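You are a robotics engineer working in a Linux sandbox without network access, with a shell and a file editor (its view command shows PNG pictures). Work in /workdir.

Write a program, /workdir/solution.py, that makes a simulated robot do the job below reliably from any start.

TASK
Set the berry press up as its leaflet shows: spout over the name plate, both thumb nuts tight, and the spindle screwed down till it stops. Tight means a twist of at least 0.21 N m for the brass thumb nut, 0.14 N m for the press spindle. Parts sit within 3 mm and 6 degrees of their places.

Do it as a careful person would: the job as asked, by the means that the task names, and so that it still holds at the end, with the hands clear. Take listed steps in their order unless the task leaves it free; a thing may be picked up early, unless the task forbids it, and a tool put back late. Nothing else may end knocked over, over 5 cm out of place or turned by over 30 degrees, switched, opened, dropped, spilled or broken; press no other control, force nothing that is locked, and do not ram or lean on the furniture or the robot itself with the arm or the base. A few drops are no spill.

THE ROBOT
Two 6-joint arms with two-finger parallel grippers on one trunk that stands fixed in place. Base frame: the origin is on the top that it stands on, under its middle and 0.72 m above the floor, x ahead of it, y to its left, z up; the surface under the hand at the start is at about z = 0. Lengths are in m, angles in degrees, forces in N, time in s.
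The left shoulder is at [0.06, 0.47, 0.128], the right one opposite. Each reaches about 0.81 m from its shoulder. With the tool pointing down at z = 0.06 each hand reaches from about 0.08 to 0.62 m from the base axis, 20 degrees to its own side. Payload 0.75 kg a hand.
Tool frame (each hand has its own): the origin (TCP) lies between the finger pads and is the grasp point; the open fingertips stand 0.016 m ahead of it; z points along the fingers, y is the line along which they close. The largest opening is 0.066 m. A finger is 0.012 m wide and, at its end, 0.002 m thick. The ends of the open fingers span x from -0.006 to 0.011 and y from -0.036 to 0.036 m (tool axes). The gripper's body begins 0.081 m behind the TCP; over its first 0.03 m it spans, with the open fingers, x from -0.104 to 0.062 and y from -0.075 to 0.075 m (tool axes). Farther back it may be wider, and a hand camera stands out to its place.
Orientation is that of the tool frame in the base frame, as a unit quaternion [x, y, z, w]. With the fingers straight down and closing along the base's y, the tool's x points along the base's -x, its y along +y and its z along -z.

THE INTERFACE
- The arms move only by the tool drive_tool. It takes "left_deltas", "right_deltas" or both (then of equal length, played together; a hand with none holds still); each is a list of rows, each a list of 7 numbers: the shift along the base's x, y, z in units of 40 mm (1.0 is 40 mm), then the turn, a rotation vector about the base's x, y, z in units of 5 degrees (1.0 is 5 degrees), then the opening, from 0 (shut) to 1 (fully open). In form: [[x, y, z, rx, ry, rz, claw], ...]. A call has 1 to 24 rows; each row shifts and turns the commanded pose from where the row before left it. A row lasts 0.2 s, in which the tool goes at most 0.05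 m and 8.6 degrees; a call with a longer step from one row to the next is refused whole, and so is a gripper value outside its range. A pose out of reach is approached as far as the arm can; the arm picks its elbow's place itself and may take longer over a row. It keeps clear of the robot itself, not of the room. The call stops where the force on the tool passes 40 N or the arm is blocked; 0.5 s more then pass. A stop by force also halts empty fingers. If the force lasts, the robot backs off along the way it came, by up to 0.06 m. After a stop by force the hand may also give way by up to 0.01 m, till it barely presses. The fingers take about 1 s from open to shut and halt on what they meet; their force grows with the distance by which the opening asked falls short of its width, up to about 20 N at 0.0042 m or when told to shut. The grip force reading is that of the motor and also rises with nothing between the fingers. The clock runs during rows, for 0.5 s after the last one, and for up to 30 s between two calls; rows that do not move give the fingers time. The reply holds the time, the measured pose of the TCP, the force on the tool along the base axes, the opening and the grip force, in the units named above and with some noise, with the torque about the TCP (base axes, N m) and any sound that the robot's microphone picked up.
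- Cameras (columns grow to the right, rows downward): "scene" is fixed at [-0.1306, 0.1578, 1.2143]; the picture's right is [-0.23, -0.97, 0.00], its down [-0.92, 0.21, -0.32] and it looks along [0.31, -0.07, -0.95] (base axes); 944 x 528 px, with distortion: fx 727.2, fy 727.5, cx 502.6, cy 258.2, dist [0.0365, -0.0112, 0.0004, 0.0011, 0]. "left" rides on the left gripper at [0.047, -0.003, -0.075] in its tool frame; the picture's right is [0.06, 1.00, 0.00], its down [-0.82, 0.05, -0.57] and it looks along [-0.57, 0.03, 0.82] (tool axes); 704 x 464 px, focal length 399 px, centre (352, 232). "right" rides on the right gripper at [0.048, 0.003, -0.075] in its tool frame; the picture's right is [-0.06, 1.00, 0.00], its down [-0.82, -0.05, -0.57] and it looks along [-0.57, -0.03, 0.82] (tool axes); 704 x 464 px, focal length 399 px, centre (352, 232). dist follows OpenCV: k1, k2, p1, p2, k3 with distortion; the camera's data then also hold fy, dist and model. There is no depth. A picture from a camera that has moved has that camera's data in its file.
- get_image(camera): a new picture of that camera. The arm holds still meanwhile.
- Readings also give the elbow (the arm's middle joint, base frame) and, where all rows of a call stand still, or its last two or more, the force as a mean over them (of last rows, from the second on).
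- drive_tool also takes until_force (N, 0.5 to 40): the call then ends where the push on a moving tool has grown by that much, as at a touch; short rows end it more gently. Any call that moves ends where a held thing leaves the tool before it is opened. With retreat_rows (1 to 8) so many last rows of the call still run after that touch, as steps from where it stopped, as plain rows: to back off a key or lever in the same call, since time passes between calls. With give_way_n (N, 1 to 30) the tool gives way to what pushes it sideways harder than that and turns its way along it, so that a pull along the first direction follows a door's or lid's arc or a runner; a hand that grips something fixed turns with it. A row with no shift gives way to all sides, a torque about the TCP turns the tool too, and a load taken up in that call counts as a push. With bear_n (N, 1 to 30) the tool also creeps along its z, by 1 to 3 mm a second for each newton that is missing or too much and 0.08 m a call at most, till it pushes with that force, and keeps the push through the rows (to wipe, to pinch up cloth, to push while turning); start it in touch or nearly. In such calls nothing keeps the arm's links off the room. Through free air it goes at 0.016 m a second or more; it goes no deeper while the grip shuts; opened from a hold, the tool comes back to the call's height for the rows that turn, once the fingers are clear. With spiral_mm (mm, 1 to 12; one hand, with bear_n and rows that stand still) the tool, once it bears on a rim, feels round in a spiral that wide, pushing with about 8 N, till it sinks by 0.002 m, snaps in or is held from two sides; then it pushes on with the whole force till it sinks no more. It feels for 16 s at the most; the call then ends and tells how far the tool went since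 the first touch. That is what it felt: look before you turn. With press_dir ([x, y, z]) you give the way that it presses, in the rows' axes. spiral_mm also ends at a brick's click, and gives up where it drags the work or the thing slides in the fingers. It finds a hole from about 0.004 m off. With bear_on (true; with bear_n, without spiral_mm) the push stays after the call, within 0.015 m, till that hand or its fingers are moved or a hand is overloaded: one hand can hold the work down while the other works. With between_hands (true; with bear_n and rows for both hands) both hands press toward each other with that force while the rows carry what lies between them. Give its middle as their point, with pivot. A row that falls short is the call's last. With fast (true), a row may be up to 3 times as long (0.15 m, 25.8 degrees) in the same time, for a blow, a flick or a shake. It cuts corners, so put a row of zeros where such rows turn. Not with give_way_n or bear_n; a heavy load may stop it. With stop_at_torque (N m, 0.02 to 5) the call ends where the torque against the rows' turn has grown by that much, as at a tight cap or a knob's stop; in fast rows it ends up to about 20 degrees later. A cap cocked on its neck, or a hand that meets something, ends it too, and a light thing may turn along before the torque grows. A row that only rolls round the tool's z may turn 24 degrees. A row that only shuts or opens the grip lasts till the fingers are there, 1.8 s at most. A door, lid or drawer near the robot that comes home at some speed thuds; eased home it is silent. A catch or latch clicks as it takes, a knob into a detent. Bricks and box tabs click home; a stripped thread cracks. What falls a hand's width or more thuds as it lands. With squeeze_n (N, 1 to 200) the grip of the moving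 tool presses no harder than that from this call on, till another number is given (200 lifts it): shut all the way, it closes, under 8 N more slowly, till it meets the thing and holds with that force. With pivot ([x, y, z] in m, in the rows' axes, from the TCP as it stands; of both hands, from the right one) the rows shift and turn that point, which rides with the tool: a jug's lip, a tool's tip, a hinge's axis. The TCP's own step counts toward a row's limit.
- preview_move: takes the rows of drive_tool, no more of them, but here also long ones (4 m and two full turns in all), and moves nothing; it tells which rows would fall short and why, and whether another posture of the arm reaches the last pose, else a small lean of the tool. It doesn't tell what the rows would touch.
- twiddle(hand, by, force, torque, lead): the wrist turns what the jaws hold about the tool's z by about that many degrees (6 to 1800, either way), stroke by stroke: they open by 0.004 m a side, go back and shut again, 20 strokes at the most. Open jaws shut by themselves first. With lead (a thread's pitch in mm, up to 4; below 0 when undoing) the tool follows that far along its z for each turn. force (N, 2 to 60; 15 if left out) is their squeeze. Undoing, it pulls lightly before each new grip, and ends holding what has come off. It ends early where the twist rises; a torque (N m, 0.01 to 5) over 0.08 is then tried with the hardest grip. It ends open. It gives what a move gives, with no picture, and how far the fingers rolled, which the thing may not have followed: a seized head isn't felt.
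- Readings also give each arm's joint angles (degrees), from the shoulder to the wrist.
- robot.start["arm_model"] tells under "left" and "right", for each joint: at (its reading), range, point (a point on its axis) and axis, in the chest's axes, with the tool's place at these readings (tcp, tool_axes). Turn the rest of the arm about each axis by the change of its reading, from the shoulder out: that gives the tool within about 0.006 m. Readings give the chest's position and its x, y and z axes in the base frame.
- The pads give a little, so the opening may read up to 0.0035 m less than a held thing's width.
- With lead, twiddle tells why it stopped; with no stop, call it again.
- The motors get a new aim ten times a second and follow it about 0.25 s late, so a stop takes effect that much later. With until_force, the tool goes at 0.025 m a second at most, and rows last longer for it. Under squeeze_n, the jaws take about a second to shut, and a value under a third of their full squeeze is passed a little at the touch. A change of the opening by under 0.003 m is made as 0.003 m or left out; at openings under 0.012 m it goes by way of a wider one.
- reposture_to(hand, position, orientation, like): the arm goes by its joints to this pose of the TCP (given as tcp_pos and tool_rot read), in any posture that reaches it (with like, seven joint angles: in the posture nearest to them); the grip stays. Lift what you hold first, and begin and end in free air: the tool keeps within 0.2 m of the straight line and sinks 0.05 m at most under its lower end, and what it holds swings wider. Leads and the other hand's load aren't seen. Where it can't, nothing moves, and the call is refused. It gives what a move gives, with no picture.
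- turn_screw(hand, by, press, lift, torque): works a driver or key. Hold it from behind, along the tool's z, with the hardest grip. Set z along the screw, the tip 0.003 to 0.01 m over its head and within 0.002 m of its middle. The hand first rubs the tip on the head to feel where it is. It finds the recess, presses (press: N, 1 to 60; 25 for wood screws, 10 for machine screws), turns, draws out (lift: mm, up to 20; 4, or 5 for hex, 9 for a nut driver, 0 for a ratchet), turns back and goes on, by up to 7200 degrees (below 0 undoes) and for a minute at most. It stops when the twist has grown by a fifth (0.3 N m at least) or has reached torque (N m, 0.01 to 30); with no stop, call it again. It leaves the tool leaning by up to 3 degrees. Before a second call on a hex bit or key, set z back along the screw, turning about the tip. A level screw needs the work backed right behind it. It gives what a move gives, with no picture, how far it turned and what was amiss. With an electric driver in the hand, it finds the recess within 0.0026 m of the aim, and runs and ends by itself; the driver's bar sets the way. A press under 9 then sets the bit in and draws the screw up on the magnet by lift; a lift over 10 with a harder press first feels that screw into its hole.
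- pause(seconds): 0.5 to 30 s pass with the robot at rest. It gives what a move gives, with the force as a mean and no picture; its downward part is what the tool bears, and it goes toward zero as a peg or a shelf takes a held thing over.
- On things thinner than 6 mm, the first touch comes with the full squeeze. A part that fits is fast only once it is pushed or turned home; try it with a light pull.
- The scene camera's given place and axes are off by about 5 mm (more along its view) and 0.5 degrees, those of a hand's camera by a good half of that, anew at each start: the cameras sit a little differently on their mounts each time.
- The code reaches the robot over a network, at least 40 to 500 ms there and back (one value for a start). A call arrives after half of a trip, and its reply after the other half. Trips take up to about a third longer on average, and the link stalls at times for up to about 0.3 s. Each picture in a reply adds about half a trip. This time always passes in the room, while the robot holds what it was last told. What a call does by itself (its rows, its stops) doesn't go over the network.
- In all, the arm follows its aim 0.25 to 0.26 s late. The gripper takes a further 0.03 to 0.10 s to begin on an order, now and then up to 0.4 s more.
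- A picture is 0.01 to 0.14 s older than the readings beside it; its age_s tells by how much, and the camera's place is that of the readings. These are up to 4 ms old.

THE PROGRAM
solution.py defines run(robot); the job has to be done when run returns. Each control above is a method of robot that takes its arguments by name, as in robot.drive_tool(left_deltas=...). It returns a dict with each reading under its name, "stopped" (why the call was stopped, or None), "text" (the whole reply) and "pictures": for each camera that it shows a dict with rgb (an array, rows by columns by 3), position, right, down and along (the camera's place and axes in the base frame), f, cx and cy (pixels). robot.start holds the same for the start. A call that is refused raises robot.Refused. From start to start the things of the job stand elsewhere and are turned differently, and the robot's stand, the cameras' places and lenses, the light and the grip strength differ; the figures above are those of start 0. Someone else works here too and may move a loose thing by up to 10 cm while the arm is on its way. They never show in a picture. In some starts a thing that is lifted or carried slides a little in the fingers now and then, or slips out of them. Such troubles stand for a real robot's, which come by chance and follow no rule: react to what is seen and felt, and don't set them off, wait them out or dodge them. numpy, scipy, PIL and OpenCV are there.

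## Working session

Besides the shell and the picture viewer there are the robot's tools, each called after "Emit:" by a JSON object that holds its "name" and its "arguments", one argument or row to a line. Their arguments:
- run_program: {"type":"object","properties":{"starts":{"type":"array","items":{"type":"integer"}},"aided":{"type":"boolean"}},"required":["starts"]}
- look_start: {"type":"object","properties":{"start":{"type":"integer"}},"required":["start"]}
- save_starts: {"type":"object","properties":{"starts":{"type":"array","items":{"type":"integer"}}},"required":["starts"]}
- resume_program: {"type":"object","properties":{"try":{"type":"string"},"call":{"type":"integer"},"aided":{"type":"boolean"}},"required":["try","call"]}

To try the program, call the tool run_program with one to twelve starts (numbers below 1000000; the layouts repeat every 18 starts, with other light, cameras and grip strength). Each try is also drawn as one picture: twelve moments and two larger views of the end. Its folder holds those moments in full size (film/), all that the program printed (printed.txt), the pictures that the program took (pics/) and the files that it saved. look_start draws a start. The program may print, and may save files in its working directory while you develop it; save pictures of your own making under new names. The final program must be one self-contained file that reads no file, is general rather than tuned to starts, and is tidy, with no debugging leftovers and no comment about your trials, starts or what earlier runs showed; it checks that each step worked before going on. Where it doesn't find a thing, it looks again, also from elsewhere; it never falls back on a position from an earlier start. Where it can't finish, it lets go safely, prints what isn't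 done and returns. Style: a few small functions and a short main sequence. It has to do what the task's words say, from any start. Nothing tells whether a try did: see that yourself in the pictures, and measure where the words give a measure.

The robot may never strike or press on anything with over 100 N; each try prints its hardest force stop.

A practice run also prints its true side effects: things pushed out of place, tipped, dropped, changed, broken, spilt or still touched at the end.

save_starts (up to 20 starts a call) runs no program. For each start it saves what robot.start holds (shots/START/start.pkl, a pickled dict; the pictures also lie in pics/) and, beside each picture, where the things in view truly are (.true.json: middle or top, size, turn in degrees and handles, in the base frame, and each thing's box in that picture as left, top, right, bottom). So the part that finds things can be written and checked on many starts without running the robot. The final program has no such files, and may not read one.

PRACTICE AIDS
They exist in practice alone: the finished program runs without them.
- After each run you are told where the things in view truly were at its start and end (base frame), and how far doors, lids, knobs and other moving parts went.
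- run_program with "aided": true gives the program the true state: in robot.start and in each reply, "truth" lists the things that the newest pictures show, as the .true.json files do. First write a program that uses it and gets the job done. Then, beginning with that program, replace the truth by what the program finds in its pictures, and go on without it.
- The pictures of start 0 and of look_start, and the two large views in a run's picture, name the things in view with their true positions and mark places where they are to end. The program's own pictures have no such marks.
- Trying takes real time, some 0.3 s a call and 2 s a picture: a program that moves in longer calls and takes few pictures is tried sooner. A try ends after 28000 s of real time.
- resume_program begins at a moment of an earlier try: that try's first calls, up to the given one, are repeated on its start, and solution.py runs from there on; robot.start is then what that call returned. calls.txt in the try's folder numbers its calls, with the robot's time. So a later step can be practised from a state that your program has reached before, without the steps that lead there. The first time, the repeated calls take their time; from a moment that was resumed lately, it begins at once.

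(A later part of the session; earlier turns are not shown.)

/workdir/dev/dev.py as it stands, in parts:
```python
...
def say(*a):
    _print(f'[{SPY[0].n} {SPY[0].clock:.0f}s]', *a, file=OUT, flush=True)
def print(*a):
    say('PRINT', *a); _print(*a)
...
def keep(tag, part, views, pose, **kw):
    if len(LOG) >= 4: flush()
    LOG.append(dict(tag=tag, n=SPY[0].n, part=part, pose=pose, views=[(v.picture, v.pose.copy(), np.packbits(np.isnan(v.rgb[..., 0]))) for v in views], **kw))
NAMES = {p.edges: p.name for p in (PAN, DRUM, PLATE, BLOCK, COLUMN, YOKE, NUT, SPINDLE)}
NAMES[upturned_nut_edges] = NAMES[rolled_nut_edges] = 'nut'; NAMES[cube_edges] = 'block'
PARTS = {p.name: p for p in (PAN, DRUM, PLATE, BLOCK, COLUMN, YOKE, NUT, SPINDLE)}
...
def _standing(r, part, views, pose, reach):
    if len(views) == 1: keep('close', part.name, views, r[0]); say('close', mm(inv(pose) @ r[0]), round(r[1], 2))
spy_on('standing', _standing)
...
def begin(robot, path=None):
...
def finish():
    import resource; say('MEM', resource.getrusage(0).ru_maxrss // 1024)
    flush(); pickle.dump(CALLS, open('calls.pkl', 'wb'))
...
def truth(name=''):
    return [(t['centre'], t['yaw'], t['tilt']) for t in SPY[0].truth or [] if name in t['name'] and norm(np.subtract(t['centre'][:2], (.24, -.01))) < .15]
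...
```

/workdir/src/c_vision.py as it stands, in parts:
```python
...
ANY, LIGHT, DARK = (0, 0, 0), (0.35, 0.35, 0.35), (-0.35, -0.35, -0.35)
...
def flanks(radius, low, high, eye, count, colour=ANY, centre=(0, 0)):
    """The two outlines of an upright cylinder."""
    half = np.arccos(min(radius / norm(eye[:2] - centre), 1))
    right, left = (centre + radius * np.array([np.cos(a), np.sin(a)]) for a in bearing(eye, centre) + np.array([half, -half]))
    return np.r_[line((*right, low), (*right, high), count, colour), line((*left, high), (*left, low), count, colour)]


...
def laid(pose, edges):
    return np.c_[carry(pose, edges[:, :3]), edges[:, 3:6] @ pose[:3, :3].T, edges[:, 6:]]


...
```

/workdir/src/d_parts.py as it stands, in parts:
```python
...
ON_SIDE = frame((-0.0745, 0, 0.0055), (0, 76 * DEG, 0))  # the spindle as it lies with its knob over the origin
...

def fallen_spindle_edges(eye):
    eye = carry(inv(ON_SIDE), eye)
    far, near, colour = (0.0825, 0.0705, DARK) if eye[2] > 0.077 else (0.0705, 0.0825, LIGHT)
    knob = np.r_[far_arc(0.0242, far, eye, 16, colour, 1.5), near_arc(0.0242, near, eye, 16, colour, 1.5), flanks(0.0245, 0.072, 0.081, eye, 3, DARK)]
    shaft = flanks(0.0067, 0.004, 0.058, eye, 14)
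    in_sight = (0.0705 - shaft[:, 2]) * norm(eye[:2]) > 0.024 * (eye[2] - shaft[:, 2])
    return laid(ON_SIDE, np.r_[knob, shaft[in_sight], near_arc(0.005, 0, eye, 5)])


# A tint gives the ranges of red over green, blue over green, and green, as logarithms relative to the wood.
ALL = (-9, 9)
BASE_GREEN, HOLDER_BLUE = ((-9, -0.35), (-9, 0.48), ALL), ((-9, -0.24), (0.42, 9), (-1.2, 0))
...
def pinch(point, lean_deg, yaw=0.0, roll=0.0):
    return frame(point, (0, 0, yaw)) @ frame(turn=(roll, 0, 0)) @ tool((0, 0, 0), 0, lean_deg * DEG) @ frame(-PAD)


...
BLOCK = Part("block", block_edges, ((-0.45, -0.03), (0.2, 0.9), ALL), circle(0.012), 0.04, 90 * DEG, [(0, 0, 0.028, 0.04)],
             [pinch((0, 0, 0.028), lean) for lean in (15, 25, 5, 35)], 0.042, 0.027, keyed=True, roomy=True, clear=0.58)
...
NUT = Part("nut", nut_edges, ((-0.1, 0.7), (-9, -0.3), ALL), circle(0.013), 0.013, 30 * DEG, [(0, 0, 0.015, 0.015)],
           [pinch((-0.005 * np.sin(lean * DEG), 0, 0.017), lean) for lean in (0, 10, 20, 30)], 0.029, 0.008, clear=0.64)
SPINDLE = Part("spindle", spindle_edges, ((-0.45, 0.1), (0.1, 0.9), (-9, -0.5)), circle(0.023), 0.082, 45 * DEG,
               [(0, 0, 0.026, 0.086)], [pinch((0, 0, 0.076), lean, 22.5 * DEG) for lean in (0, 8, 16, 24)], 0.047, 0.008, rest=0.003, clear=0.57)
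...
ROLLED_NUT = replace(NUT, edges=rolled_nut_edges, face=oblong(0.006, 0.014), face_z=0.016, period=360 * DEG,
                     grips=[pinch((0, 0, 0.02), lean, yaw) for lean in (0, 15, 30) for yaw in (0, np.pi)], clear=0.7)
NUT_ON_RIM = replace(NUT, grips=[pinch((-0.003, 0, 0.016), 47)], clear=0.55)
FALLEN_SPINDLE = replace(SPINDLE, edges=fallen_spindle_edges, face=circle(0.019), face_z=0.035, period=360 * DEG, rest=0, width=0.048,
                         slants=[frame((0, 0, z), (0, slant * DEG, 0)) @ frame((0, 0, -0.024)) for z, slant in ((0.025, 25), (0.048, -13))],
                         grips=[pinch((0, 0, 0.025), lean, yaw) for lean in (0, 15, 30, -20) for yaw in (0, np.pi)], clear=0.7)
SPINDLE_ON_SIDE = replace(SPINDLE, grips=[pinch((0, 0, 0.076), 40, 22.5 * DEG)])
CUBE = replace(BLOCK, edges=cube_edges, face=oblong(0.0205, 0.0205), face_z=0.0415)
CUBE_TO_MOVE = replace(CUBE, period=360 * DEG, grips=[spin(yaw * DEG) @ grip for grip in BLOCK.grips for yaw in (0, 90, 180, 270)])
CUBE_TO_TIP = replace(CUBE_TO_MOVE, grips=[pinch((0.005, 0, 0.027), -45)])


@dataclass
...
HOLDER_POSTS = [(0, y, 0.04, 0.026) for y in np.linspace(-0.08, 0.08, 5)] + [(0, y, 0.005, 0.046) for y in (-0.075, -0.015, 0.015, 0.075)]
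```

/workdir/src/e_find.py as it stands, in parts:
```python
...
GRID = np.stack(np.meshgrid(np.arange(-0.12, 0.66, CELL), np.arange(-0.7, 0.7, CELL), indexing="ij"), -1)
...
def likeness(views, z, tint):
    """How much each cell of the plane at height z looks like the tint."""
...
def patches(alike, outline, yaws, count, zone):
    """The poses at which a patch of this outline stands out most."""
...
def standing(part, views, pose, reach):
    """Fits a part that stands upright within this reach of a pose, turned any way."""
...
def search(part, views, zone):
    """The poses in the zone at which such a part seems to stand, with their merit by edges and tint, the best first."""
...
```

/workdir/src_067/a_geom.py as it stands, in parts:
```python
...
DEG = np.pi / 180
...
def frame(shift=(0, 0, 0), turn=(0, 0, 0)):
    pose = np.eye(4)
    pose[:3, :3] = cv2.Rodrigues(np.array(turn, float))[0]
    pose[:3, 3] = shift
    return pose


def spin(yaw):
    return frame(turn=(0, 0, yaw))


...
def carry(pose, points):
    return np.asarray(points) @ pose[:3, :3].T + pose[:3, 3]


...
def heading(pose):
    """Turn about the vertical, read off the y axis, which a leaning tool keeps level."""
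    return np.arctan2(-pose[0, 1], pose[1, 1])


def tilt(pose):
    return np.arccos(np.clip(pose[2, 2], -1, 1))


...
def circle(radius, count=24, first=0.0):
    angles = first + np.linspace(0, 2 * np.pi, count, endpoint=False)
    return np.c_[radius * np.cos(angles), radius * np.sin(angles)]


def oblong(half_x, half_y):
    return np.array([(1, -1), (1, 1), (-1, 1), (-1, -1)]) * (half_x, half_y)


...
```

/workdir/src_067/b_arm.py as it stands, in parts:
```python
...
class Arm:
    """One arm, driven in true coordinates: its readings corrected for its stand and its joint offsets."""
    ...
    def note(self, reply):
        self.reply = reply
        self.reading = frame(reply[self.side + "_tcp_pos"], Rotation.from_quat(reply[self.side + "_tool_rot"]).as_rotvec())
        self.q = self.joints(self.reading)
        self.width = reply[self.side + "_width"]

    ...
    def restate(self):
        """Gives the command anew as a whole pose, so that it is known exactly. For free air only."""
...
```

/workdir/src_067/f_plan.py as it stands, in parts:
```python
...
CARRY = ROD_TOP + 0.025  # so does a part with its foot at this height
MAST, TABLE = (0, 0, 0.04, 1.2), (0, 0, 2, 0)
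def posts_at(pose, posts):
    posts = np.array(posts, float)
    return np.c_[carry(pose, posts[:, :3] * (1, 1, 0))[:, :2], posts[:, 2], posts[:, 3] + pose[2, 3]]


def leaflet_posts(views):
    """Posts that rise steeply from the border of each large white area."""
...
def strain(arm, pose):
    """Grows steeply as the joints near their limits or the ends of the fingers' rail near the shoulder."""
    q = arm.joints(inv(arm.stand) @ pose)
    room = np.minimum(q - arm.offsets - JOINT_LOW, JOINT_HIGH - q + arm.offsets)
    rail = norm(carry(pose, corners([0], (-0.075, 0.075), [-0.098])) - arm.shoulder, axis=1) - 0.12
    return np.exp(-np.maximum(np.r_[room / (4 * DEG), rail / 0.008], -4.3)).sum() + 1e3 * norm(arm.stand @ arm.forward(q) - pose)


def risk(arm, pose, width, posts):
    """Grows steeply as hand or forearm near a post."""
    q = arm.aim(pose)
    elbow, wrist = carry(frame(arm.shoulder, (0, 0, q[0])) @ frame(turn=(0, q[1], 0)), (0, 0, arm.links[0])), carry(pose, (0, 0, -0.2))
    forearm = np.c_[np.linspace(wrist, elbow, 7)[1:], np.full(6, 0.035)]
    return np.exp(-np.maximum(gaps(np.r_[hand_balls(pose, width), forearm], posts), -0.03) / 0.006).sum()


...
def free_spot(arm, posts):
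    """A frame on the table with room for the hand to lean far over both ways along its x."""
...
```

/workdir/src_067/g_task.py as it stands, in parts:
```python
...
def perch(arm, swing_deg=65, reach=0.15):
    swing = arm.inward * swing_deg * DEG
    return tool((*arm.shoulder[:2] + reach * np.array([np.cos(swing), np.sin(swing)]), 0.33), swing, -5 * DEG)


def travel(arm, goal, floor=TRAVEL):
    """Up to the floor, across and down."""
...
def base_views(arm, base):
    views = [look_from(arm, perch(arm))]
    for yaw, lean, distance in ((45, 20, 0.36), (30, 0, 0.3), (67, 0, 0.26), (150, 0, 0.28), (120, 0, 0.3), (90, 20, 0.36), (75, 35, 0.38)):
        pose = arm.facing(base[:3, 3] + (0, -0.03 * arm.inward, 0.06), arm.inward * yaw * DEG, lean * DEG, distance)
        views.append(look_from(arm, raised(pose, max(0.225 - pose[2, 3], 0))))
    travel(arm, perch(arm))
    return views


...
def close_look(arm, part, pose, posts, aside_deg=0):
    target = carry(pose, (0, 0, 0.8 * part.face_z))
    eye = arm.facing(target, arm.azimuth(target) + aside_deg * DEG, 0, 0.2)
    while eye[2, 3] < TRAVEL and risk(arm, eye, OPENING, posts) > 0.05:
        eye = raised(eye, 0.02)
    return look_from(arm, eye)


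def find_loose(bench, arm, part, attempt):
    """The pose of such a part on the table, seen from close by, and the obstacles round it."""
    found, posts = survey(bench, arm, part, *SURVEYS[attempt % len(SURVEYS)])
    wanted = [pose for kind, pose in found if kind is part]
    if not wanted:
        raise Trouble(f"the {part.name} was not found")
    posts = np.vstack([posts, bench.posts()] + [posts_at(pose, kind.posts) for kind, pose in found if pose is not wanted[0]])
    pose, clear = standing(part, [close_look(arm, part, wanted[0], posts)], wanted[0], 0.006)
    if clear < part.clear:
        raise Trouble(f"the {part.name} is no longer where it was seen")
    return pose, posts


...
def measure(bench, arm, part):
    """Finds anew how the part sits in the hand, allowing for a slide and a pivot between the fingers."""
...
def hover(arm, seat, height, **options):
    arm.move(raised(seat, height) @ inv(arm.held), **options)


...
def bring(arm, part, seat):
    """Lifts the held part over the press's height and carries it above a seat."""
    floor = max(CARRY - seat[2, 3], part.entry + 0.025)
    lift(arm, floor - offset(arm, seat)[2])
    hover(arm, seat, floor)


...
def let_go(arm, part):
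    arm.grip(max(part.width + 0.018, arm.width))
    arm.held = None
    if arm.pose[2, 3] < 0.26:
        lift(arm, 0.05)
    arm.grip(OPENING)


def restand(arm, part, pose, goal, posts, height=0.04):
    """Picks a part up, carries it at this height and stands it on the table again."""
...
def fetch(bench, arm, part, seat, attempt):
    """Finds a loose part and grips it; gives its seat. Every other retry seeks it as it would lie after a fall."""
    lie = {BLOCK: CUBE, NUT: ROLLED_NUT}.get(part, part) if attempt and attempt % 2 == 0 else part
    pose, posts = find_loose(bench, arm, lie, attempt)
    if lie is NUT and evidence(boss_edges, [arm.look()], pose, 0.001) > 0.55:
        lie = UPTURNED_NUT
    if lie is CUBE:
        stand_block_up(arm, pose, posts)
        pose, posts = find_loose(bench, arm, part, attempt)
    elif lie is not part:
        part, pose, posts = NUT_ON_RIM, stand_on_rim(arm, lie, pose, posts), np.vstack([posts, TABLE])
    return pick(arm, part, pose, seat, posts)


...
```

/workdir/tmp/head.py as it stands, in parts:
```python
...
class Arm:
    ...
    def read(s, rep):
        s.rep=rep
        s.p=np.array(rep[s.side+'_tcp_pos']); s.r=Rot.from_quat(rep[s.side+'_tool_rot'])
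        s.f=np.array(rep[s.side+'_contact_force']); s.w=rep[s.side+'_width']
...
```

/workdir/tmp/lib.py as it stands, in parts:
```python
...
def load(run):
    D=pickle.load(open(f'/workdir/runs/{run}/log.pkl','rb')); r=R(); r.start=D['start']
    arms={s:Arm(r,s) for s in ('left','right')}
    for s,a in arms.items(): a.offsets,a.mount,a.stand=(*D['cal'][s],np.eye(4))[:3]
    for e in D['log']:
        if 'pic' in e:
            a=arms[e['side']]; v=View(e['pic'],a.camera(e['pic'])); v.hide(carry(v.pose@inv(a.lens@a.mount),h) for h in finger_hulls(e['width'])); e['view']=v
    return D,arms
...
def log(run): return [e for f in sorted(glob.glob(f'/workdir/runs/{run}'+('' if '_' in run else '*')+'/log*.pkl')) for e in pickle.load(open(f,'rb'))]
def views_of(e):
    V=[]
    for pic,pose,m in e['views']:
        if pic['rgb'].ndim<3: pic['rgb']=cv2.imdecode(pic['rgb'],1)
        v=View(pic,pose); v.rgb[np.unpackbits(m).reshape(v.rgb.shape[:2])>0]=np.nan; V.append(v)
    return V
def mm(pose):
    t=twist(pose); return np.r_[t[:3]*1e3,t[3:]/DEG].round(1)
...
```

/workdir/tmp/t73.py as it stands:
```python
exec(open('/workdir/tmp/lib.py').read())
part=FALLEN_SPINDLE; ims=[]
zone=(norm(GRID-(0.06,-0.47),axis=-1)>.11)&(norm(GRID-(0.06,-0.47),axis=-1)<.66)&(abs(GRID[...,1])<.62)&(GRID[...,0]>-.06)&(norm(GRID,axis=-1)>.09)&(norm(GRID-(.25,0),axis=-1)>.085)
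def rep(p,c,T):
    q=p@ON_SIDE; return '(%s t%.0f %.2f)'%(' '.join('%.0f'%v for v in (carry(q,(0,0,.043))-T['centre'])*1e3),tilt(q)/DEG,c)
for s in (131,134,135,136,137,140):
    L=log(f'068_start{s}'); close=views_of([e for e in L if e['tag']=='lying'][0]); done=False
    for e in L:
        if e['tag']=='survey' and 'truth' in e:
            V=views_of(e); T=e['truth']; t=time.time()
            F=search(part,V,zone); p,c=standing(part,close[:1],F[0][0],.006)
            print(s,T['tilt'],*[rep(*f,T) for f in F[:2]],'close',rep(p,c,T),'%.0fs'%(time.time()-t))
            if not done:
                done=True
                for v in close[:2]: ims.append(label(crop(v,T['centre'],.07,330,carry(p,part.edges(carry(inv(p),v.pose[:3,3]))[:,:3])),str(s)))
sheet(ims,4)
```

View /workdir/tmp/m.png

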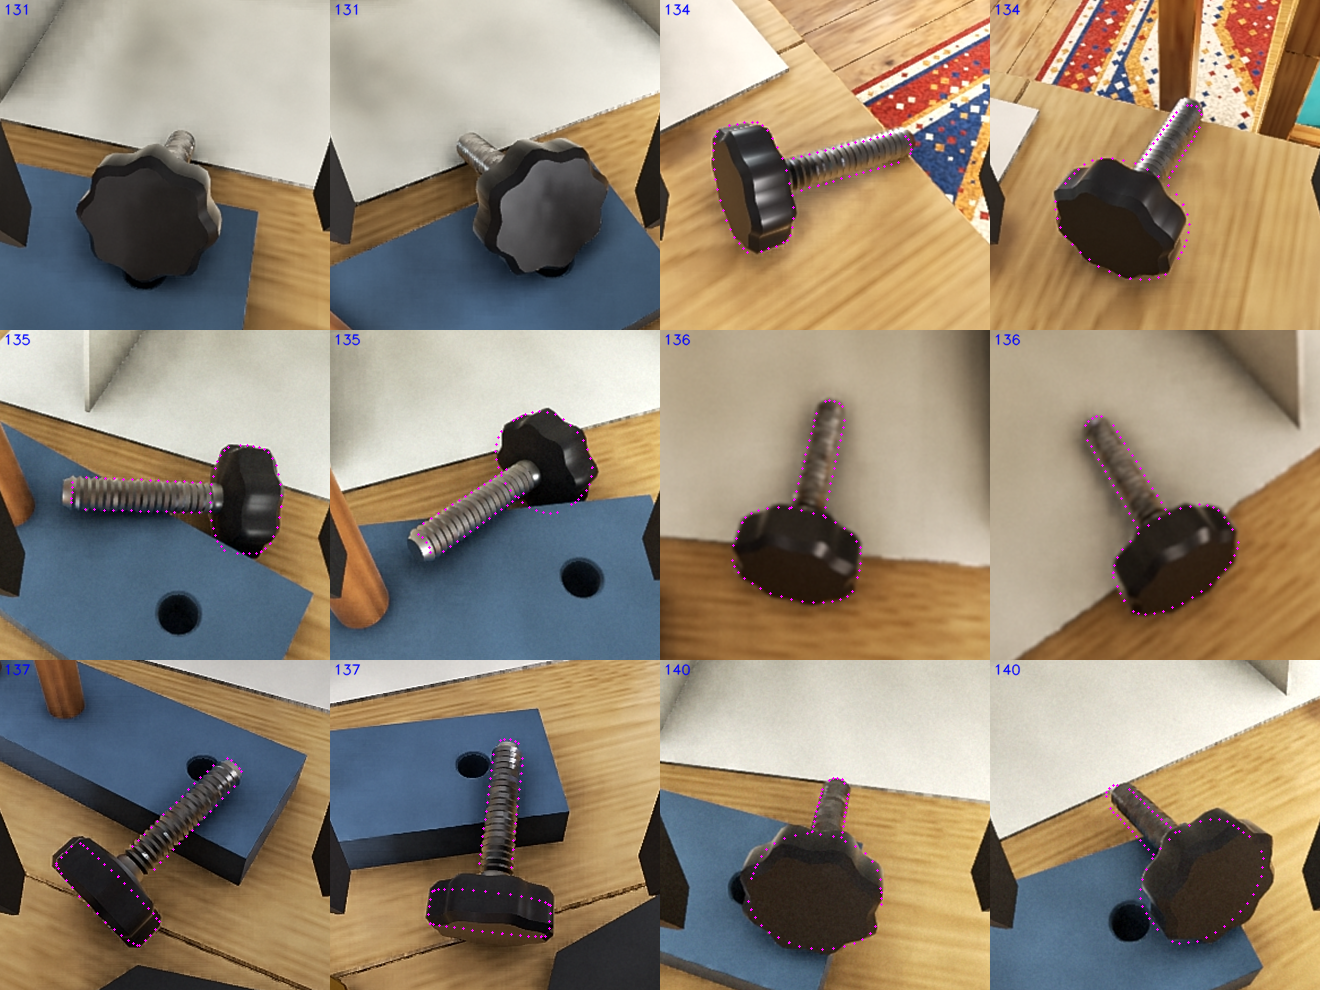

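```bash
cd /workdir && python3 - <<'E'
p='src/d_parts.py'; s=open(p).read()
a=s.index('def fallen_spindle_edges'); b=s.index('# A tint gives')
s=s[:a]+'''def fallen_spindle_edges(eye):
    eye = carry(inv(ON_SIDE), eye)
    rims = [(far_arc if side * eye[2] > side * z else near_arc)(0.0238, z, eye, 16, DARK if eye[2] > z else LIGHT, 1.5)
            for z, side in ((0.0688, -1), (0.0843, 1))]
    shaft = flanks(0.0067, 0.004, 0.058, eye, 14)
    in_sight = (0.0688 - shaft[:, 2]) * norm(eye[:2]) > 0.024 * (eye[2] - shaft[:, 2])
    return laid(ON_SIDE, np.vstack([*rims, flanks(0.0245, 0.072, 0.081, eye, 3, DARK), shaft[in_sight]]))


'''+s[b:]
open(p,'w').write(s)
E
cat > tmp/t74.py <<'E'
exec(open('/workdir/tmp/lib.py').read())
part=FALLEN_SPINDLE
zone=(norm(GRID-(0.06,-0.47),axis=-1)>.11)&(norm(GRID-(0.06,-0.47),axis=-1)<.66)&(abs(GRID[...,1])<.62)&(GRID[...,0]>-.06)&(norm(GRID,axis=-1)>.09)&(norm(GRID-(.25,0),axis=-1)>.085)
E=[(views_of(e),e['truth']) for s in (131,134,135,136,137,140) for e in log(f'068_start{s}') if e['tag']=='survey' and 'truth' in e]
for tint in (SPINDLE.tint,((-.45,.3),(0,.9),(-9,-.9)),((-.3,.4),(-.1,.75),(-9,-.8)),((-.3,.4),(-.1,.75),(-9,-1.0)),((-.35,9),ALL,(-9,-.9))):
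    out=[]
    for V,T in E:
        C=patches(likeness(V,part.face_z,tint),part.face,[0],6,zone); near=[norm(p[:2,3]-T['centre'][:2])<.045 for p,c in C]
        out.append('%d/%d'%(100*max([c for (p,c),n in zip(C,near) if n]+[0]),100*max(c for (p,c),n in zip(C,near) if not n)))
    print(tint,*out)
E
python3 tmp/t74.py
```

```text
((-0.45, 0.1), (0.1, 0.9), (-9, -0.5)) 34/63 54/63 0/64 57/54 54/64 58/54 59/69 34/63 57/70 66/62 59/62 63/60 57/55 0/66 54/57 53/61 43/67 54/61
((-0.45, 0.3), (0, 0.9), (-9, -0.9)) 41/56 61/56 32/54 76/70 71/63 69/71 63/55 36/53 59/32 86/62 62/56 88/58 59/53 0/49 54/43 66/67 72/65 64/65
((-0.3, 0.4), (-0.1, 0.75), (-9, -0.8)) 41/59 72/59 31/55 79/72 77/65 72/70 66/45 40/26 64/55 87/64 68/64 88/63 60/67 0/53 56/60 69/67 73/71 66/67
((-0.3, 0.4), (-0.1, 0.75), (-9, -1.0)) 45/56 66/50 34/51 76/66 74/59 69/70 62/27 38/21 59/23 87/53 66/48 88/51 59/49 0/44 54/34 75/64 80/55 72/61
((-0.35, 9), (-9, 9), (-9, -0.9)) 42/59 65/59 0/65 78/70 78/64 73/71 67/59 44/59 64/62 85/72 74/58 86/70 63/56 0/60 55/62 69/67 75/65 66/65
```

```bash
cd /workdir && python3 - <<'E'
p='src/d_parts.py'; s=open(p).read()
a=s.index('FALLEN_SPINDLE ='); b=s.index('SPINDLE_ON_SIDE =')
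s=s[:a]+'''FALLEN_SPINDLE = replace(SPINDLE, edges=fallen_spindle_edges, tint=((-0.3, 0.4), (-0.1, 0.75), (-9, -1.1)),
                         face=circle(0.019), face_z=0.035, period=360 * DEG, width=0.048, rest=0, clear=0.66,
                         grips=[pinch((0, 0, 0.026), lean, yaw) for lean in (0, 15, 30, -20, 45) for yaw in (0, np.pi)],
                         slants=[frame((0, 0, z), (0, slant * DEG, 0)) @ frame((0, 0, -0.024)) for z, slant in ((0.025, 25), (0.05, -13))])
'''+s[b:]
open(p,'w').write(s)
E
sed -i 's/close\[:1\]/close[1:]/' tmp/t73.py; timeout 570 python3 tmp/t73.py
```

```text
131 59 (-5 0 -5 t58 0.79) (176 -119 -6 t97 0.67) close (-4 -1 -2 t59 0.76) 5s
131 59 (-2 -1 -4 t62 0.89) (194 -157 4 t104 0.62) close (-4 -1 -2 t59 0.77) 4s
131 59 (-5 -0 -2 t60 0.72) (185 -121 -18 t77 0.67) close (-4 -1 -2 t59 0.77) 8s
134 76 (2 -3 -4 t78 0.93) (259 38 18 t105 0.71) close (1 -1 -1 t78 0.68) 5s
134 76 (1 -2 0 t79 0.94) (259 35 12 t100 0.68) close (-0 -1 1 t79 0.78) 4s
134 76 (3 -3 -4 t78 0.94) (259 43 20 t105 0.77) close (-0 -1 1 t79 0.77) 7s
135 102 (2 -1 -3 t98 0.88) (-276 507 -19 t73 0.42) close (2 -1 -4 t100 0.78) 7s
135 102 (-14 -43 0 t103 0.55) (433 -135 -1 t101 0.43) close (15 -1 -26 t55 0.60) 4s
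135 102 (5 -1 -7 t101 0.86) (-277 503 -14 t77 0.41) close (3 -1 -5 t99 0.79) 4s
136 79 (2 3 -6 t72 0.92) (152 -104 14 t102 0.55) close (3 4 -5 t73 0.78) 4s
136 79 (7 4 -3 t80 0.84) (139 -101 11 t60 0.51) close (7 5 -4 t80 0.83) 4s
136 79 (7 4 2 t86 1.03) (143 -67 13 t67 0.55) close (7 4 -2 t81 0.87) 6s
137 100 (-2 1 -16 t83 0.85) (274 -224 1 t102 0.59) close (-2 0 -3 t101 0.80) 5s
137 100 (275 -227 -16 t74 0.48) close (219 -210 -17 t68 0.50) 2s
137 100 (-3 1 -13 t83 0.84) (276 -223 -2 t101 0.52) close (-2 -1 0 t106 0.68) 7s
140 67 (-1 0 -5 t67 0.94) (224 -95 -24 t74 0.67) close (-5 -1 -0 t69 0.80) 5s
140 67 (-4 -1 -3 t68 0.96) (206 -93 -2 t105 0.57) close (-5 -1 -1 t69 0.81) 4s
140 67 (0 -0 -5 t70 0.90) (180 -126 -21 t83 0.66) close (-5 -1 -1 t70 0.82) 6s
```

```bash
cd /workdir && python3 - <<'E'
p='src/d_parts.py'; s=open(p).read()
s=s.replace('rest=0, clear=0.66','rest=0, clear=0.62')
s=s.replace('''CUBE_TO_TIP = replace(CUBE_TO_MOVE, grips=[pinch((0.005, 0, 0.027), -45)])
''','''CUBE_TO_TIP = replace(CUBE_TO_MOVE, grips=[pinch((0.005, 0, 0.027), -45)])
FALLEN = {NUT: ROLLED_NUT, SPINDLE: FALLEN_SPINDLE, BLOCK: CUBE}
''')
open(p,'w').write(s)
p='src/g_task.py'; s=open(p).read()
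s=s.replace('''    pose, clear = standing(part, [close_look(arm, part, wanted[0], posts)], wanted[0], 0.006)
''','''    views = [close_look(arm, part, wanted[0], posts, aside) for aside in ((-40, 40) if part.slants else (0,))]
    pose, clear = standing(part, views, wanted[0], 0.006)
''')
s=s.replace('''    lie = {BLOCK: CUBE, NUT: ROLLED_NUT}.get(part, part) if''','''    lie = FALLEN.get(part, part) if''')
s=s.replace('''    elif lie is not part:
''','''    elif lie is FALLEN_SPINDLE:
        restand(arm, lie, pose, free_spot(arm, posts), posts, CARRY)
        pose, posts = find_loose(bench, arm, lie, 0)
        part, pose, posts = SPINDLE_ON_SIDE, pose @ ON_SIDE @ spin(SPINDLE.period / 2), np.vstack([posts, TABLE])
    elif lie is not part:
''')
open(p,'w').write(s)
p='dev/dev.py'; s=open(p).read()
s=s.replace("NAMES[cube_edges] = 'block'","NAMES[cube_edges] = 'block'; NAMES[fallen_spindle_edges] = 'spindle'").replace("if len(views) == 1: keep('close'","if len(views) <= 2: keep('close'")
open(p,'w').write(s)
E
cat > dev/fallen.py <<'E'
def run(robot):
    import glob
    me = np.array(robot.start['right_joint angles'] + robot.start['left_joint angles'])
    def gap(f):
        A = pickle.load(open(f, 'rb'))['arms']; r = max((a['reply'] for a in A), key=lambda r: r['clock'])
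        return abs(r['clock'] - robot.start['clock']) + norm(np.array(r['right_joint angles'] + r['left_joint angles']) - me)
    bench, _ = begin(robot, min(glob.glob('/workdir/runs/068_start*/state*.pkl'), key=gap))
    try:
        arm = bench.right
        for a in bench.arms: a.note(robot.start); a.restate()
        for k in (2, 4, 6):
            try:
                seat = fetch(bench, arm, SPINDLE, bench.seat(0.1527), k)
                bring(arm, SPINDLE, seat); measure(bench, arm, SPINDLE)
                hover(arm, frame(seat[:3, 3], (0, 0, heading(arm.pose @ arm.held))), 0.03, within=0.003); measure(bench, arm, SPINDLE)
                say('HELD', truth('spindle')); break
            except Trouble as t:
                say('PRINT', t); let_go(arm, SPINDLE); arm.restate()
    finally:
        finish()
E
./build.sh dev/dev.py dev/fallen.py; ls runs/068_start1{31,34,35,36,37,40}/state1*
```

```text
built 1532
runs/068_start131/state167.pkl
runs/068_start134/state141.pkl
runs/068_start135/state189.pkl
runs/068_start136/state128.pkl
runs/068_start137/state106.pkl
runs/068_start140/state162.pkl
```

Emit:
{"name": "resume_program", "arguments": {
  "try": "068_start135",
  "call": 189,
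  "aided": true
}}

```text
start 135: the program ran to its end; ended at 512 s after 68 calls; force stops 0; side effects: none; picture: runs/069_start135/film.png
truly, at the start (base frame, m): juice pan middle [0.155, 0.226, 0.013], turned -116.0 degrees; slatted press drum middle [0.287, 0.374, 0.038], turned -110.0 degrees; pressing plate middle [0.419, 0.268, 0.018], turned -120.0 degrees; pressure block middle [0.399, 0.167, 0.02], turned -112.0 degrees; red yoke middle [0.078, -0.231, 0.012], turned -76.0 degrees; oak column middle [0.278, -0.31, 0.082], turned -115.0 degrees; oak column middle [0.253, -0.364, 0.082], turned -115.0 degrees; press spindle middle [0.217, -0.441, 0.047], turned -115.0 degrees; brass thumb nut middle [0.315, -0.181, 0.008], turned -124.0 degrees; brass thumb nut middle [0.168, -0.317, 0.008], turned -125.0 degrees; spindle holder middle [0.247, -0.378, 0.023], turned -115.0 degrees; carousel leaflet middle [0.387, -0.519, 0.133], turned 76.0 degrees; press leaflet middle [0.608, 0.291, 0.133], turned -104.0 degrees
truly, at the end (base frame, m): juice pan middle [0.155, 0.226, 0.013], turned -116.0 degrees; slatted press drum middle [0.287, 0.374, 0.038], turned -110.0 degrees; pressing plate middle [0.419, 0.268, 0.018], turned -120.0 degrees; pressure block middle [0.399, 0.167, 0.02], turned -112.0 degrees; red yoke middle [0.078, -0.231, 0.012], turned -76.0 degrees; oak column middle [0.278, -0.312, 0.082], turned -116.0 degrees; oak column middle [0.251, -0.365, 0.082], turned -116.0 degrees; press spindle middle [0.262, -0.431, 0.032], turned -163.0 degrees; brass thumb nut middle [0.315, -0.181, 0.008], turned -124.0 degrees; brass thumb nut middle [0.168, -0.317, 0.008], turned -125.0 degrees; spindle holder middle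 [0.245, -0.378, 0.023], turned -116.0 degrees; carousel leaflet middle [0.388, -0.521, 0.133], turned 76.0 degrees; green cross middle [0.575, -0.504, 0.006], turned 121.0 degrees; sheep turntable middle [0.614, -0.349, 0.084], turned 76.0 degrees
```

Emit:
{"name": "resume_program", "arguments": {
  "try": "068_start140",
  "call": 162,
  "aided": true
}}

```text
start 140: the program ran to its end; ended at 461 s after 87 calls; force stops 0; side effects: bp spindle is still touched; picture: runs/070_start140/film.png
truly, at the start (base frame, m): juice pan middle [0.209, 0.195, 0.013], turned -94.0 degrees; slatted press drum middle [0.29, 0.416, 0.038], turned -115.0 degrees; pressing plate middle [0.377, 0.361, 0.018], turned -104.0 degrees; pressure block middle [0.343, 0.258, 0.02], turned -96.0 degrees; red yoke middle [0.193, -0.24, 0.012], turned -75.0 degrees; oak column middle [0.38, -0.222, 0.082], turned -98.0 degrees; oak column middle [0.371, -0.282, 0.082], turned -98.0 degrees; press spindle middle [0.359, -0.366, 0.047], turned -98.0 degrees; brass thumb nut middle [0.285, -0.199, 0.008], turned -92.0 degrees; brass thumb nut middle [0.276, -0.329, 0.008], turned -91.0 degrees; spindle holder middle [0.369, -0.297, 0.023], turned -98.0 degrees; carousel leaflet middle [0.534, -0.405, 0.133], turned 90.0 degrees
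truly, at the end (base frame, m): juice pan middle [0.209, 0.195, 0.013], turned -94.0 degrees; slatted press drum middle [0.29, 0.416, 0.038], turned -115.0 degrees; pressing plate middle [0.377, 0.361, 0.018], turned -104.0 degrees; pressure block middle [0.343, 0.258, 0.02], turned -96.0 degrees; red yoke middle [0.193, -0.24, 0.012], turned -75.0 degrees; oak column middle [0.379, -0.222, 0.082], turned -99.0 degrees; oak column middle [0.37, -0.282, 0.082], turned -99.0 degrees; press spindle middle [0.263, 0.017, 0.23], turned 89.0 degrees; brass thumb nut middle [0.285, -0.199, 0.008], turned -92.0 degrees; spindle holder middle [0.368, -0.297, 0.023], turned -99.0 degrees
```

```bash
cd /workdir; for d in runs/069* runs/070*; do echo == $d; sed -E 's/survey.*spindle:/survey /; s/ +/ /g' $d/dev.txt | cut -c1-160; done
```

```text
== runs/069_start135
[201 388s] survey (271 -455 0.84),(1 87 0.41)
[208 409s] close [-1.7 -1.8 1.6 -0. 0.1 2.1] 0.85
[208 409s] plan spindle 35.42 tilt 45 yaws -78 180
[212 420s] pre-grasp [-1.8 0.1 1.3 -0. -0.1 1.3] 0.61
[212 420s] PRINT the spindle is not under the hand
[228 446s] survey (269 -461 0.57),(663 -523 0.36)
[228 446s] PRINT the spindle was not found
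[239 470s] survey (269 -456 0.89),(18 85 0.40),(669 -471 0.31)
[246 491s] close [ 0.4 0.4 -3.1 -0. 1.6 0.8] 0.83
[246 491s] plan spindle 35.9 tilt 45 yaws -78 180
[250 502s] pre-grasp [-2.1 0.1 1.2 -0. -0.1 1.9] 0.61
[250 502s] PRINT the spindle is not under the hand
[257 512s] MEM 284
== runs/070_start140
[174 314s] survey (345 -395 0.89),(592 -513 0.62),(1 88 0.41)
[181 338s] close [ 2.1 -0.1 0.6 0. 5.7 -2.1] 0.77
[181 338s] plan spindle 1.75 tilt 15 yaws -1 -40
[184 344s] pre-grasp [ 0.4 0.6 0.8 -0. -0.1 1.5] 0.65
[188 350s] gripped 0.0464
[200 368s] lower (-0.9 0.0 17.5) (0.4 0.1 12.4) (0.2 0.7 8.8) (0.1 -0.7 4.0) (-0.2 -0.5 0.4)
[216 396s] survey (60 -208 0.85),(608 -517 0.66),(320 -376 0.34)
[223 419s] close [-1.5 1.2 1.6 0. 1.2 -1.7] 0.86
[223 419s] plan spindle 0.46 tilt 40 yaws 140 67
[226 424s] pre-grasp [-2.7 -0.5 -0.3 0.4 -0.1 1.5] 0.77
[232 432s] gripped 0.0464
[243 452s] gauge spindle moved [ 2. 1. -1. -0. -0.3 -3.3] at [ -0.5 -1.6 192.4 -0.2 0.1 41.7] 0.92
[249 460s] gauge spindle moved [ 0.3 0. -0.4 -0. -0.1 0.1] at [ 1.3 2.7 184.7 0.3 -0.5 41.7] 0.91
[249 460s] HELD [([0.263, 0.017, 0.23], 89.0, 0)]
[249 460s] MEM 281
```

View /workdir/runs/069_start135/film.png

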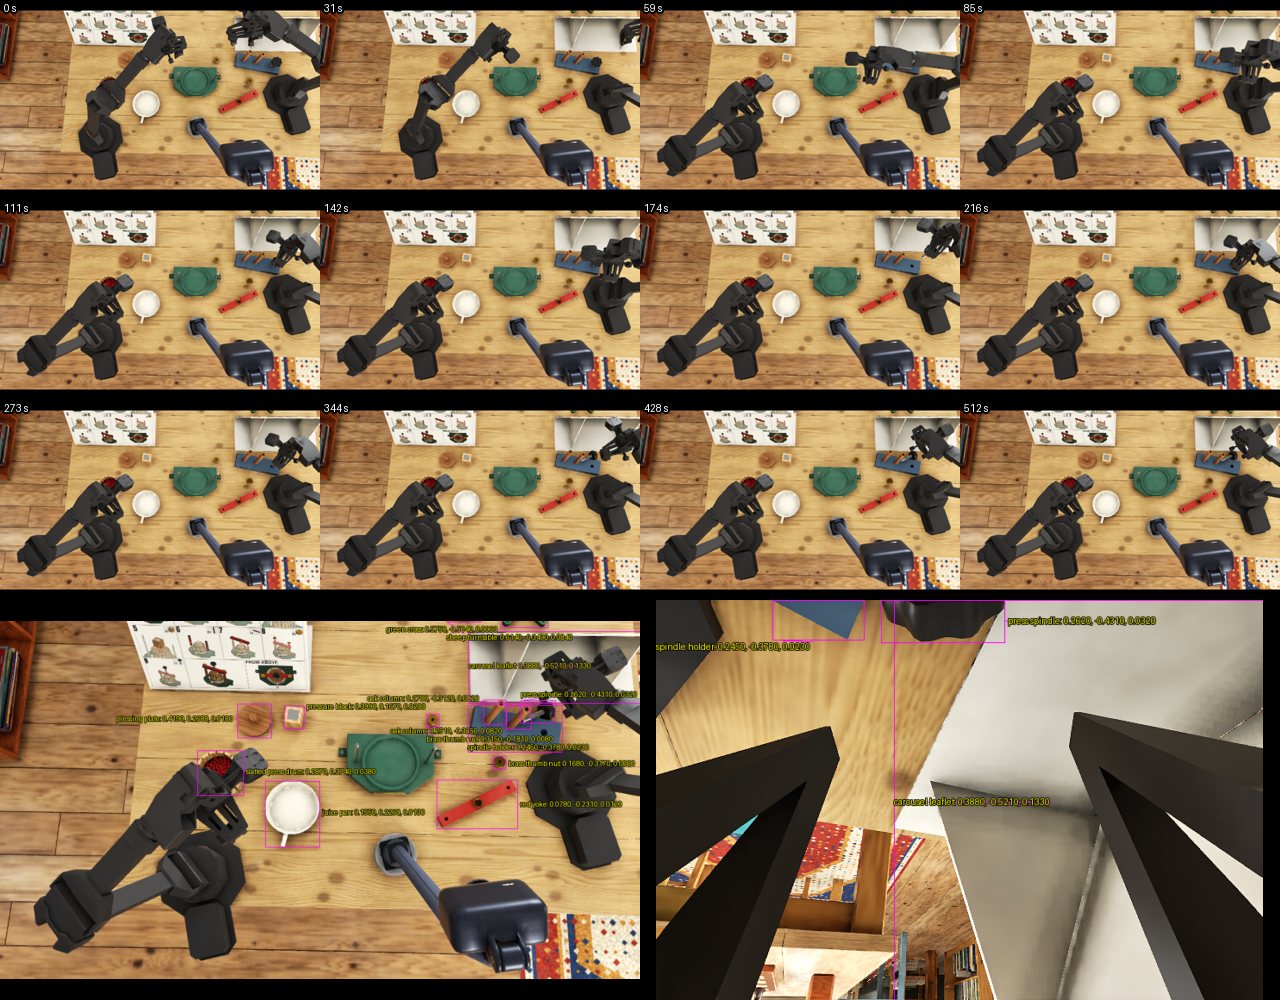

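```bash
cd /workdir && cat > tmp/t75.py <<'E'
exec(open('/workdir/tmp/lib.py').read())
C=pickle.load(open('runs/069_start135/calls.pkl','rb'))
print([(n,t['centre']) for n,_,_,r in C for t in r.get('truth',[]) if 'carousel' in t['name']][::2])
for s in (131,134,135,136,137,140):
    S=pickle.load(open(max(glob.glob(f'runs/068_start{s}/state1*.pkl')),'rb'))
    arm=Arm.__new__(Arm); arm.__dict__.update(S['arms'][1])
    L=log(f'068_start{s}'); e=[e for e in L if e['tag']=='survey' and 'truth' in e][2]; V=views_of(e); part=FALLEN_SPINDLE
    zone=norm(GRID-e['truth']['centre'][:2],axis=-1)<.06
    p,c=standing(part,views_of([e for e in L if e['tag']=='lying'][0])[1:],search(part,V,zone)[0][0],.006)
    holder,_=patches(likeness(V,0.026,HOLDER_BLUE),oblong(0.035,0.11),np.arange(0,180,4)*DEG,1,norm(GRID-(.3,-.33),axis=-1)<.15)[0]
    lp,hp=leaflet_posts(V),posts_at(holder,HOLDER_POSTS); print(s,mm(p))
    for lean in (-45,-30,-15,0,15,30,45):
        print('  ',lean,*['| tilt %.0f strain %.1f leaf %.1f holder %.1f'%(180-tilt(h)/DEG,strain(arm,h),risk(arm,h,.064,lp),risk(arm,h,.064,hp)) for h in (p@pinch((0,0,.026),lean,y) for y in (0,np.pi))])
E
python3 tmp/t75.py
```

```text
[(190, [0.387, -0.519, 0.133]), (194, [0.387, -0.519, 0.133]), (196, [0.387, -0.519, 0.133]), (198, [0.387, -0.519, 0.133]), (200, [0.387, -0.519, 0.133]), (202, [0.387, -0.519, 0.133]), (204, [0.387, -0.519, 0.133]), (206, [0.387, -0.519, 0.133]), (208, [0.387, -0.519, 0.133]), (210, [0.388, -0.521, 0.133]), (212, [0.388, -0.521, 0.133]), (214, [0.388, -0.521, 0.133]), (216, [0.388, -0.521, 0.133]), (218, [0.388, -0.521, 0.133]), (220, [0.388, -0.521, 0.133]), (222, [0.388, -0.521, 0.133]), (224, [0.388, -0.521, 0.133]), (226, [0.388, -0.521, 0.133]), (235, [0.388, -0.521, 0.133]), (237, [0.388, -0.521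, 0.133]), (239, [0.388, -0.521, 0.133]), (241, [0.388, -0.521, 0.133]), (243, [0.388, -0.521, 0.133]), (245, [0.388, -0.521, 0.133]), (247, [0.388, -0.521, 0.133]), (249, [0.388, -0.521, 0.133]), (251, [0.388, -0.521, 0.133]), (253, [0.388, -0.521, 0.133]), (255, [0.388, -0.521, 0.133]), (257, [0.388, -0.521, 0.133])]
131 [ 337.8 -397.5   23.2   25.7    0.5  175.2]
   -45 | tilt 28 strain 0.0 leaf 0.0 holder 0.7 | tilt 62 strain 0.1 leaf 787.4 holder 0.4
   -30 | tilt 13 strain 0.0 leaf 0.0 holder 0.6 | tilt 47 strain 0.0 leaf 715.6 holder 0.4
   -15 | tilt 2 strain 0.3 leaf 0.1 holder 0.6 | tilt 32 strain 0.0 leaf 412.0 holder 0.4
   0 | tilt 17 strain 0.8 leaf 4.7 holder 0.5 | tilt 17 strain 0.0 leaf 162.2 holder 0.5
   15 | tilt 32 strain 1.4 leaf 244.8 holder 0.4 | tilt 2 strain 0.0 leaf 42.2 holder 0.5
   30 | tilt 47 strain 1.8 leaf 640.9 holder 0.4 | tilt 13 strain 0.0 leaf 0.1 holder 0.6
   45 | tilt 62 strain 1.9 leaf 754.5 holder 0.4 | tilt 28 strain 0.0 leaf 0.0 holder 0.6
134 [ 294.8 -602.8   -0.5   -2.1    2.6   75.4]
   -45 | tilt 48 strain 0.0 leaf 8.5 holder 4.1 | tilt 42 strain 0.0 leaf 0.2 holder 0.0
   -30 | tilt 33 strain 0.0 leaf 3.6 holder 0.0 | tilt 27 strain 0.0 leaf 0.3 holder 0.0
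   -15 | tilt 18 strain 0.0 leaf 1.6 holder 0.0 | tilt 12 strain 0.0 leaf 0.5 holder 0.0
   0 | tilt 3 strain 0.0 leaf 0.9 holder 0.0 | tilt 3 strain 0.0 leaf 0.9 holder 0.0
   15 | tilt 12 strain 0.0 leaf 0.6 holder 0.0 | tilt 18 strain 0.0 leaf 1.5 holder 0.0
   30 | tilt 27 strain 0.0 leaf 0.3 holder 0.0 | tilt 33 strain 0.0 leaf 3.0 holder 0.0
   45 | tilt 42 strain 0.0 leaf 0.2 holder 0.0 | tilt 48 strain 0.0 leaf 7.3 holder 0.4
135 [ 269.5 -455.5   -0.2   16.5   19.2  -77.5]
   -45 | tilt 68 strain 0.0 leaf 1025.6 holder 11.1 | tilt 22 strain 0.2 leaf 16.2 holder 7.8
   -30 | tilt 53 strain 0.0 leaf 821.4 holder 11.8 | tilt 7 strain 0.2 leaf 41.8 holder 7.9
   -15 | tilt 38 strain 0.0 leaf 592.5 holder 12.7 | tilt 8 strain 0.1 leaf 99.9 holder 8.9
   0 | tilt 23 strain 0.0 leaf 276.7 holder 10.9 | tilt 23 strain 0.0 leaf 187.7 holder 10.5
   15 | tilt 8 strain 0.1 leaf 159.2 holder 9.0 | tilt 38 strain 0.0 leaf 444.9 holder 11.9
   30 | tilt 7 strain 0.2 leaf 37.7 holder 7.6 | tilt 53 strain 0.1 leaf 614.7 holder 10.7
   45 | tilt 22 strain 0.2 leaf 21.8 holder 7.0 | tilt 68 strain 0.3 leaf 821.2 holder 9.8
136 [ 337.5 -467.2   -2.9   -6.6    1.6  163.6]
   -45 | tilt 50 strain 0.2 leaf 1.7 holder 1.1 | tilt 40 strain 0.0 leaf 669.0 holder 0.0
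   -30 | tilt 35 strain 0.1 leaf 1.7 holder 0.2 | tilt 25 strain 0.0 leaf 876.3 holder 0.0
   -15 | tilt 20 strain 0.0 leaf 3.8 holder 0.1 | tilt 10 strain 0.0 leaf 426.0 holder 0.0
   0 | tilt 5 strain 0.1 leaf 140.4 holder 0.0 | tilt 5 strain 0.0 leaf 239.2 holder 0.0
   15 | tilt 10 strain 0.5 leaf 246.1 holder 0.0 | tilt 20 strain 0.0 leaf 28.1 holder 0.0
   30 | tilt 25 strain 1.1 leaf 955.3 holder 0.0 | tilt 35 strain 0.1 leaf 2.1 holder 0.1
   45 | tilt 40 strain 1.7 leaf 886.4 holder 0.0 | tilt 50 strain 0.2 leaf 1.8 holder 0.6
137 [ 192.5 -419.1    1.3  -38.2   10.   143.2]
   -45 | tilt 75 strain 27.3 leaf 0.0 holder 0.1 | tilt 15 strain 4.2 leaf 0.0 holder 0.2
   -30 | tilt 60 strain 73.8 leaf 0.0 holder 0.1 | tilt 1 strain 73.7 leaf 0.0 holder 0.1
   -15 | tilt 45 strain 73.9 leaf 0.0 holder 0.1 | tilt 15 strain 73.8 leaf 0.0 holder 0.1
   0 | tilt 30 strain 73.9 leaf 0.0 holder 0.1 | tilt 30 strain 73.9 leaf 0.0 holder 0.1
   15 | tilt 15 strain 73.8 leaf 0.0 holder 0.1 | tilt 45 strain 73.9 leaf 0.0 holder 0.1
   30 | tilt 1 strain 73.8 leaf 0.0 holder 0.1 | tilt 60 strain 76.0 leaf 0.0 holder 0.1
   45 | tilt 15 strain 8.3 leaf 0.0 holder 0.1 | tilt 75 strain 65.8 leaf 0.0 holder 0.1
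140 [ 341.5 -395.7   24.1    9.9    0.   179.5]
   -45 | tilt 39 strain 0.2 leaf 0.0 holder 1.3 | tilt 51 strain 0.0 leaf 618.5 holder 1.3
   -30 | tilt 24 strain 0.0 leaf 0.0 holder 1.3 | tilt 36 strain 0.0 leaf 301.8 holder 1.3
   -15 | tilt 9 strain 0.3 leaf 0.0 holder 1.3 | tilt 21 strain 0.0 leaf 82.5 holder 1.2
   0 | tilt 6 strain 1.4 leaf 0.0 holder 1.2 | tilt 6 strain 0.0 leaf 1.2 holder 1.3
   15 | tilt 21 strain 2.8 leaf 0.3 holder 1.1 | tilt 9 strain 0.0 leaf 0.0 holder 1.3
   30 | tilt 36 strain 4.1 leaf 83.6 holder 1.1 | tilt 24 strain 0.0 leaf 0.0 holder 1.3
   45 | tilt 51 strain 4.7 leaf 359.4 holder 1.2 | tilt 39 strain 0.2 leaf 0.0 holder 1.3
```

```bash
cd /workdir && python3 - <<'E'
p='src/d_parts.py'; s=open(p).read()
a=s.index('FALLEN_SPINDLE ='); b=s.index('SPINDLE_ON_SIDE =')
s=s[:a]+'''FALLEN_SPINDLE = replace(SPINDLE, edges=fallen_spindle_edges, tint=((-0.3, 0.4), (-0.1, 0.75), (-9, -1.1)),
                         face=circle(0.019), face_z=0.035, period=360 * DEG, rest=0, clear=0.66,
                         slants=[frame((0, 0, z), (0, slant * DEG, 0)) @ frame((0, 0, -0.024)) for z, slant in ((0.025, 25), (0.05, -13))])
SPINDLE_TO_MOVE = replace(FALLEN_SPINDLE, width=0.048, clear=0.5,
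                          grips=[pinch((0, 0, 0.026), lean, yaw) for lean in (0, 15, -15, 30, -30, 45, -45) for yaw in (0, np.pi)])
'''+s[b:]
open(p,'w').write(s)
p='src/g_task.py'; s=open(p).read()
s=s.replace('''        restand(arm, lie, pose, free_spot(arm, posts), posts, CARRY)
''','''        travel(arm, perch(arm))
        restand(arm, SPINDLE_TO_MOVE, pose, free_spot(arm, posts), posts, CARRY)
''')
open(p,'w').write(s)
E
./build.sh dev/dev.py dev/fallen.py
```

```text
built 1534
```

Emit:
{"name": "resume_program", "arguments": {
  "try": "068_start135",
  "call": 189,
  "aided": true
}}

```text
start 135: the program ran to its end; ended at 597 s after 98 calls; force stops 3, the hardest at 65 N; side effects: none; picture: runs/071_start135/film.png
truly, at the start (base frame, m): juice pan middle [0.155, 0.226, 0.013], turned -116.0 degrees; slatted press drum middle [0.287, 0.374, 0.038], turned -110.0 degrees; pressing plate middle [0.419, 0.268, 0.018], turned -120.0 degrees; pressure block middle [0.399, 0.167, 0.02], turned -112.0 degrees; red yoke middle [0.078, -0.231, 0.012], turned -76.0 degrees; oak column middle [0.278, -0.31, 0.082], turned -115.0 degrees; oak column middle [0.253, -0.364, 0.082], turned -115.0 degrees; press spindle middle [0.217, -0.441, 0.047], turned -115.0 degrees; brass thumb nut middle [0.315, -0.181, 0.008], turned -124.0 degrees; brass thumb nut middle [0.168, -0.317, 0.008], turned -125.0 degrees; spindle holder middle [0.247, -0.378, 0.023], turned -115.0 degrees; carousel leaflet middle [0.387, -0.519, 0.133], turned 76.0 degrees; press leaflet middle [0.608, 0.291, 0.133], turned -104.0 degrees
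truly, at the end (base frame, m): juice pan middle [0.155, 0.226, 0.013], turned -116.0 degrees; slatted press drum middle [0.287, 0.374, 0.038], turned -110.0 degrees; pressing plate middle [0.419, 0.268, 0.018], turned -120.0 degrees; pressure block middle [0.399, 0.167, 0.02], turned -112.0 degrees; red yoke middle [0.078, -0.231, 0.012], turned -76.0 degrees; oak column middle [0.277, -0.311, 0.082], turned -116.0 degrees; oak column middle [0.251, -0.365, 0.082], turned -114.0 degrees; press spindle middle [0.266, -0.431, 0.031], turned -161.0 degrees; brass thumb nut middle [0.315, -0.181, 0.008], turned -124.0 degrees; brass thumb nut middle [0.168, -0.317, 0.008], turned -125.0 degrees; spindle holder middle [0.245, -0.378, 0.023], turned -116.0 degrees; carousel leaflet middle [0.392, -0.52, 0.133], turned 75.0 degrees; green cross middle [0.575, -0.504, 0.006], turned 121.0 degrees; sheep turntable middle [0.614, -0.349, 0.084], turned 76.0 degrees
```

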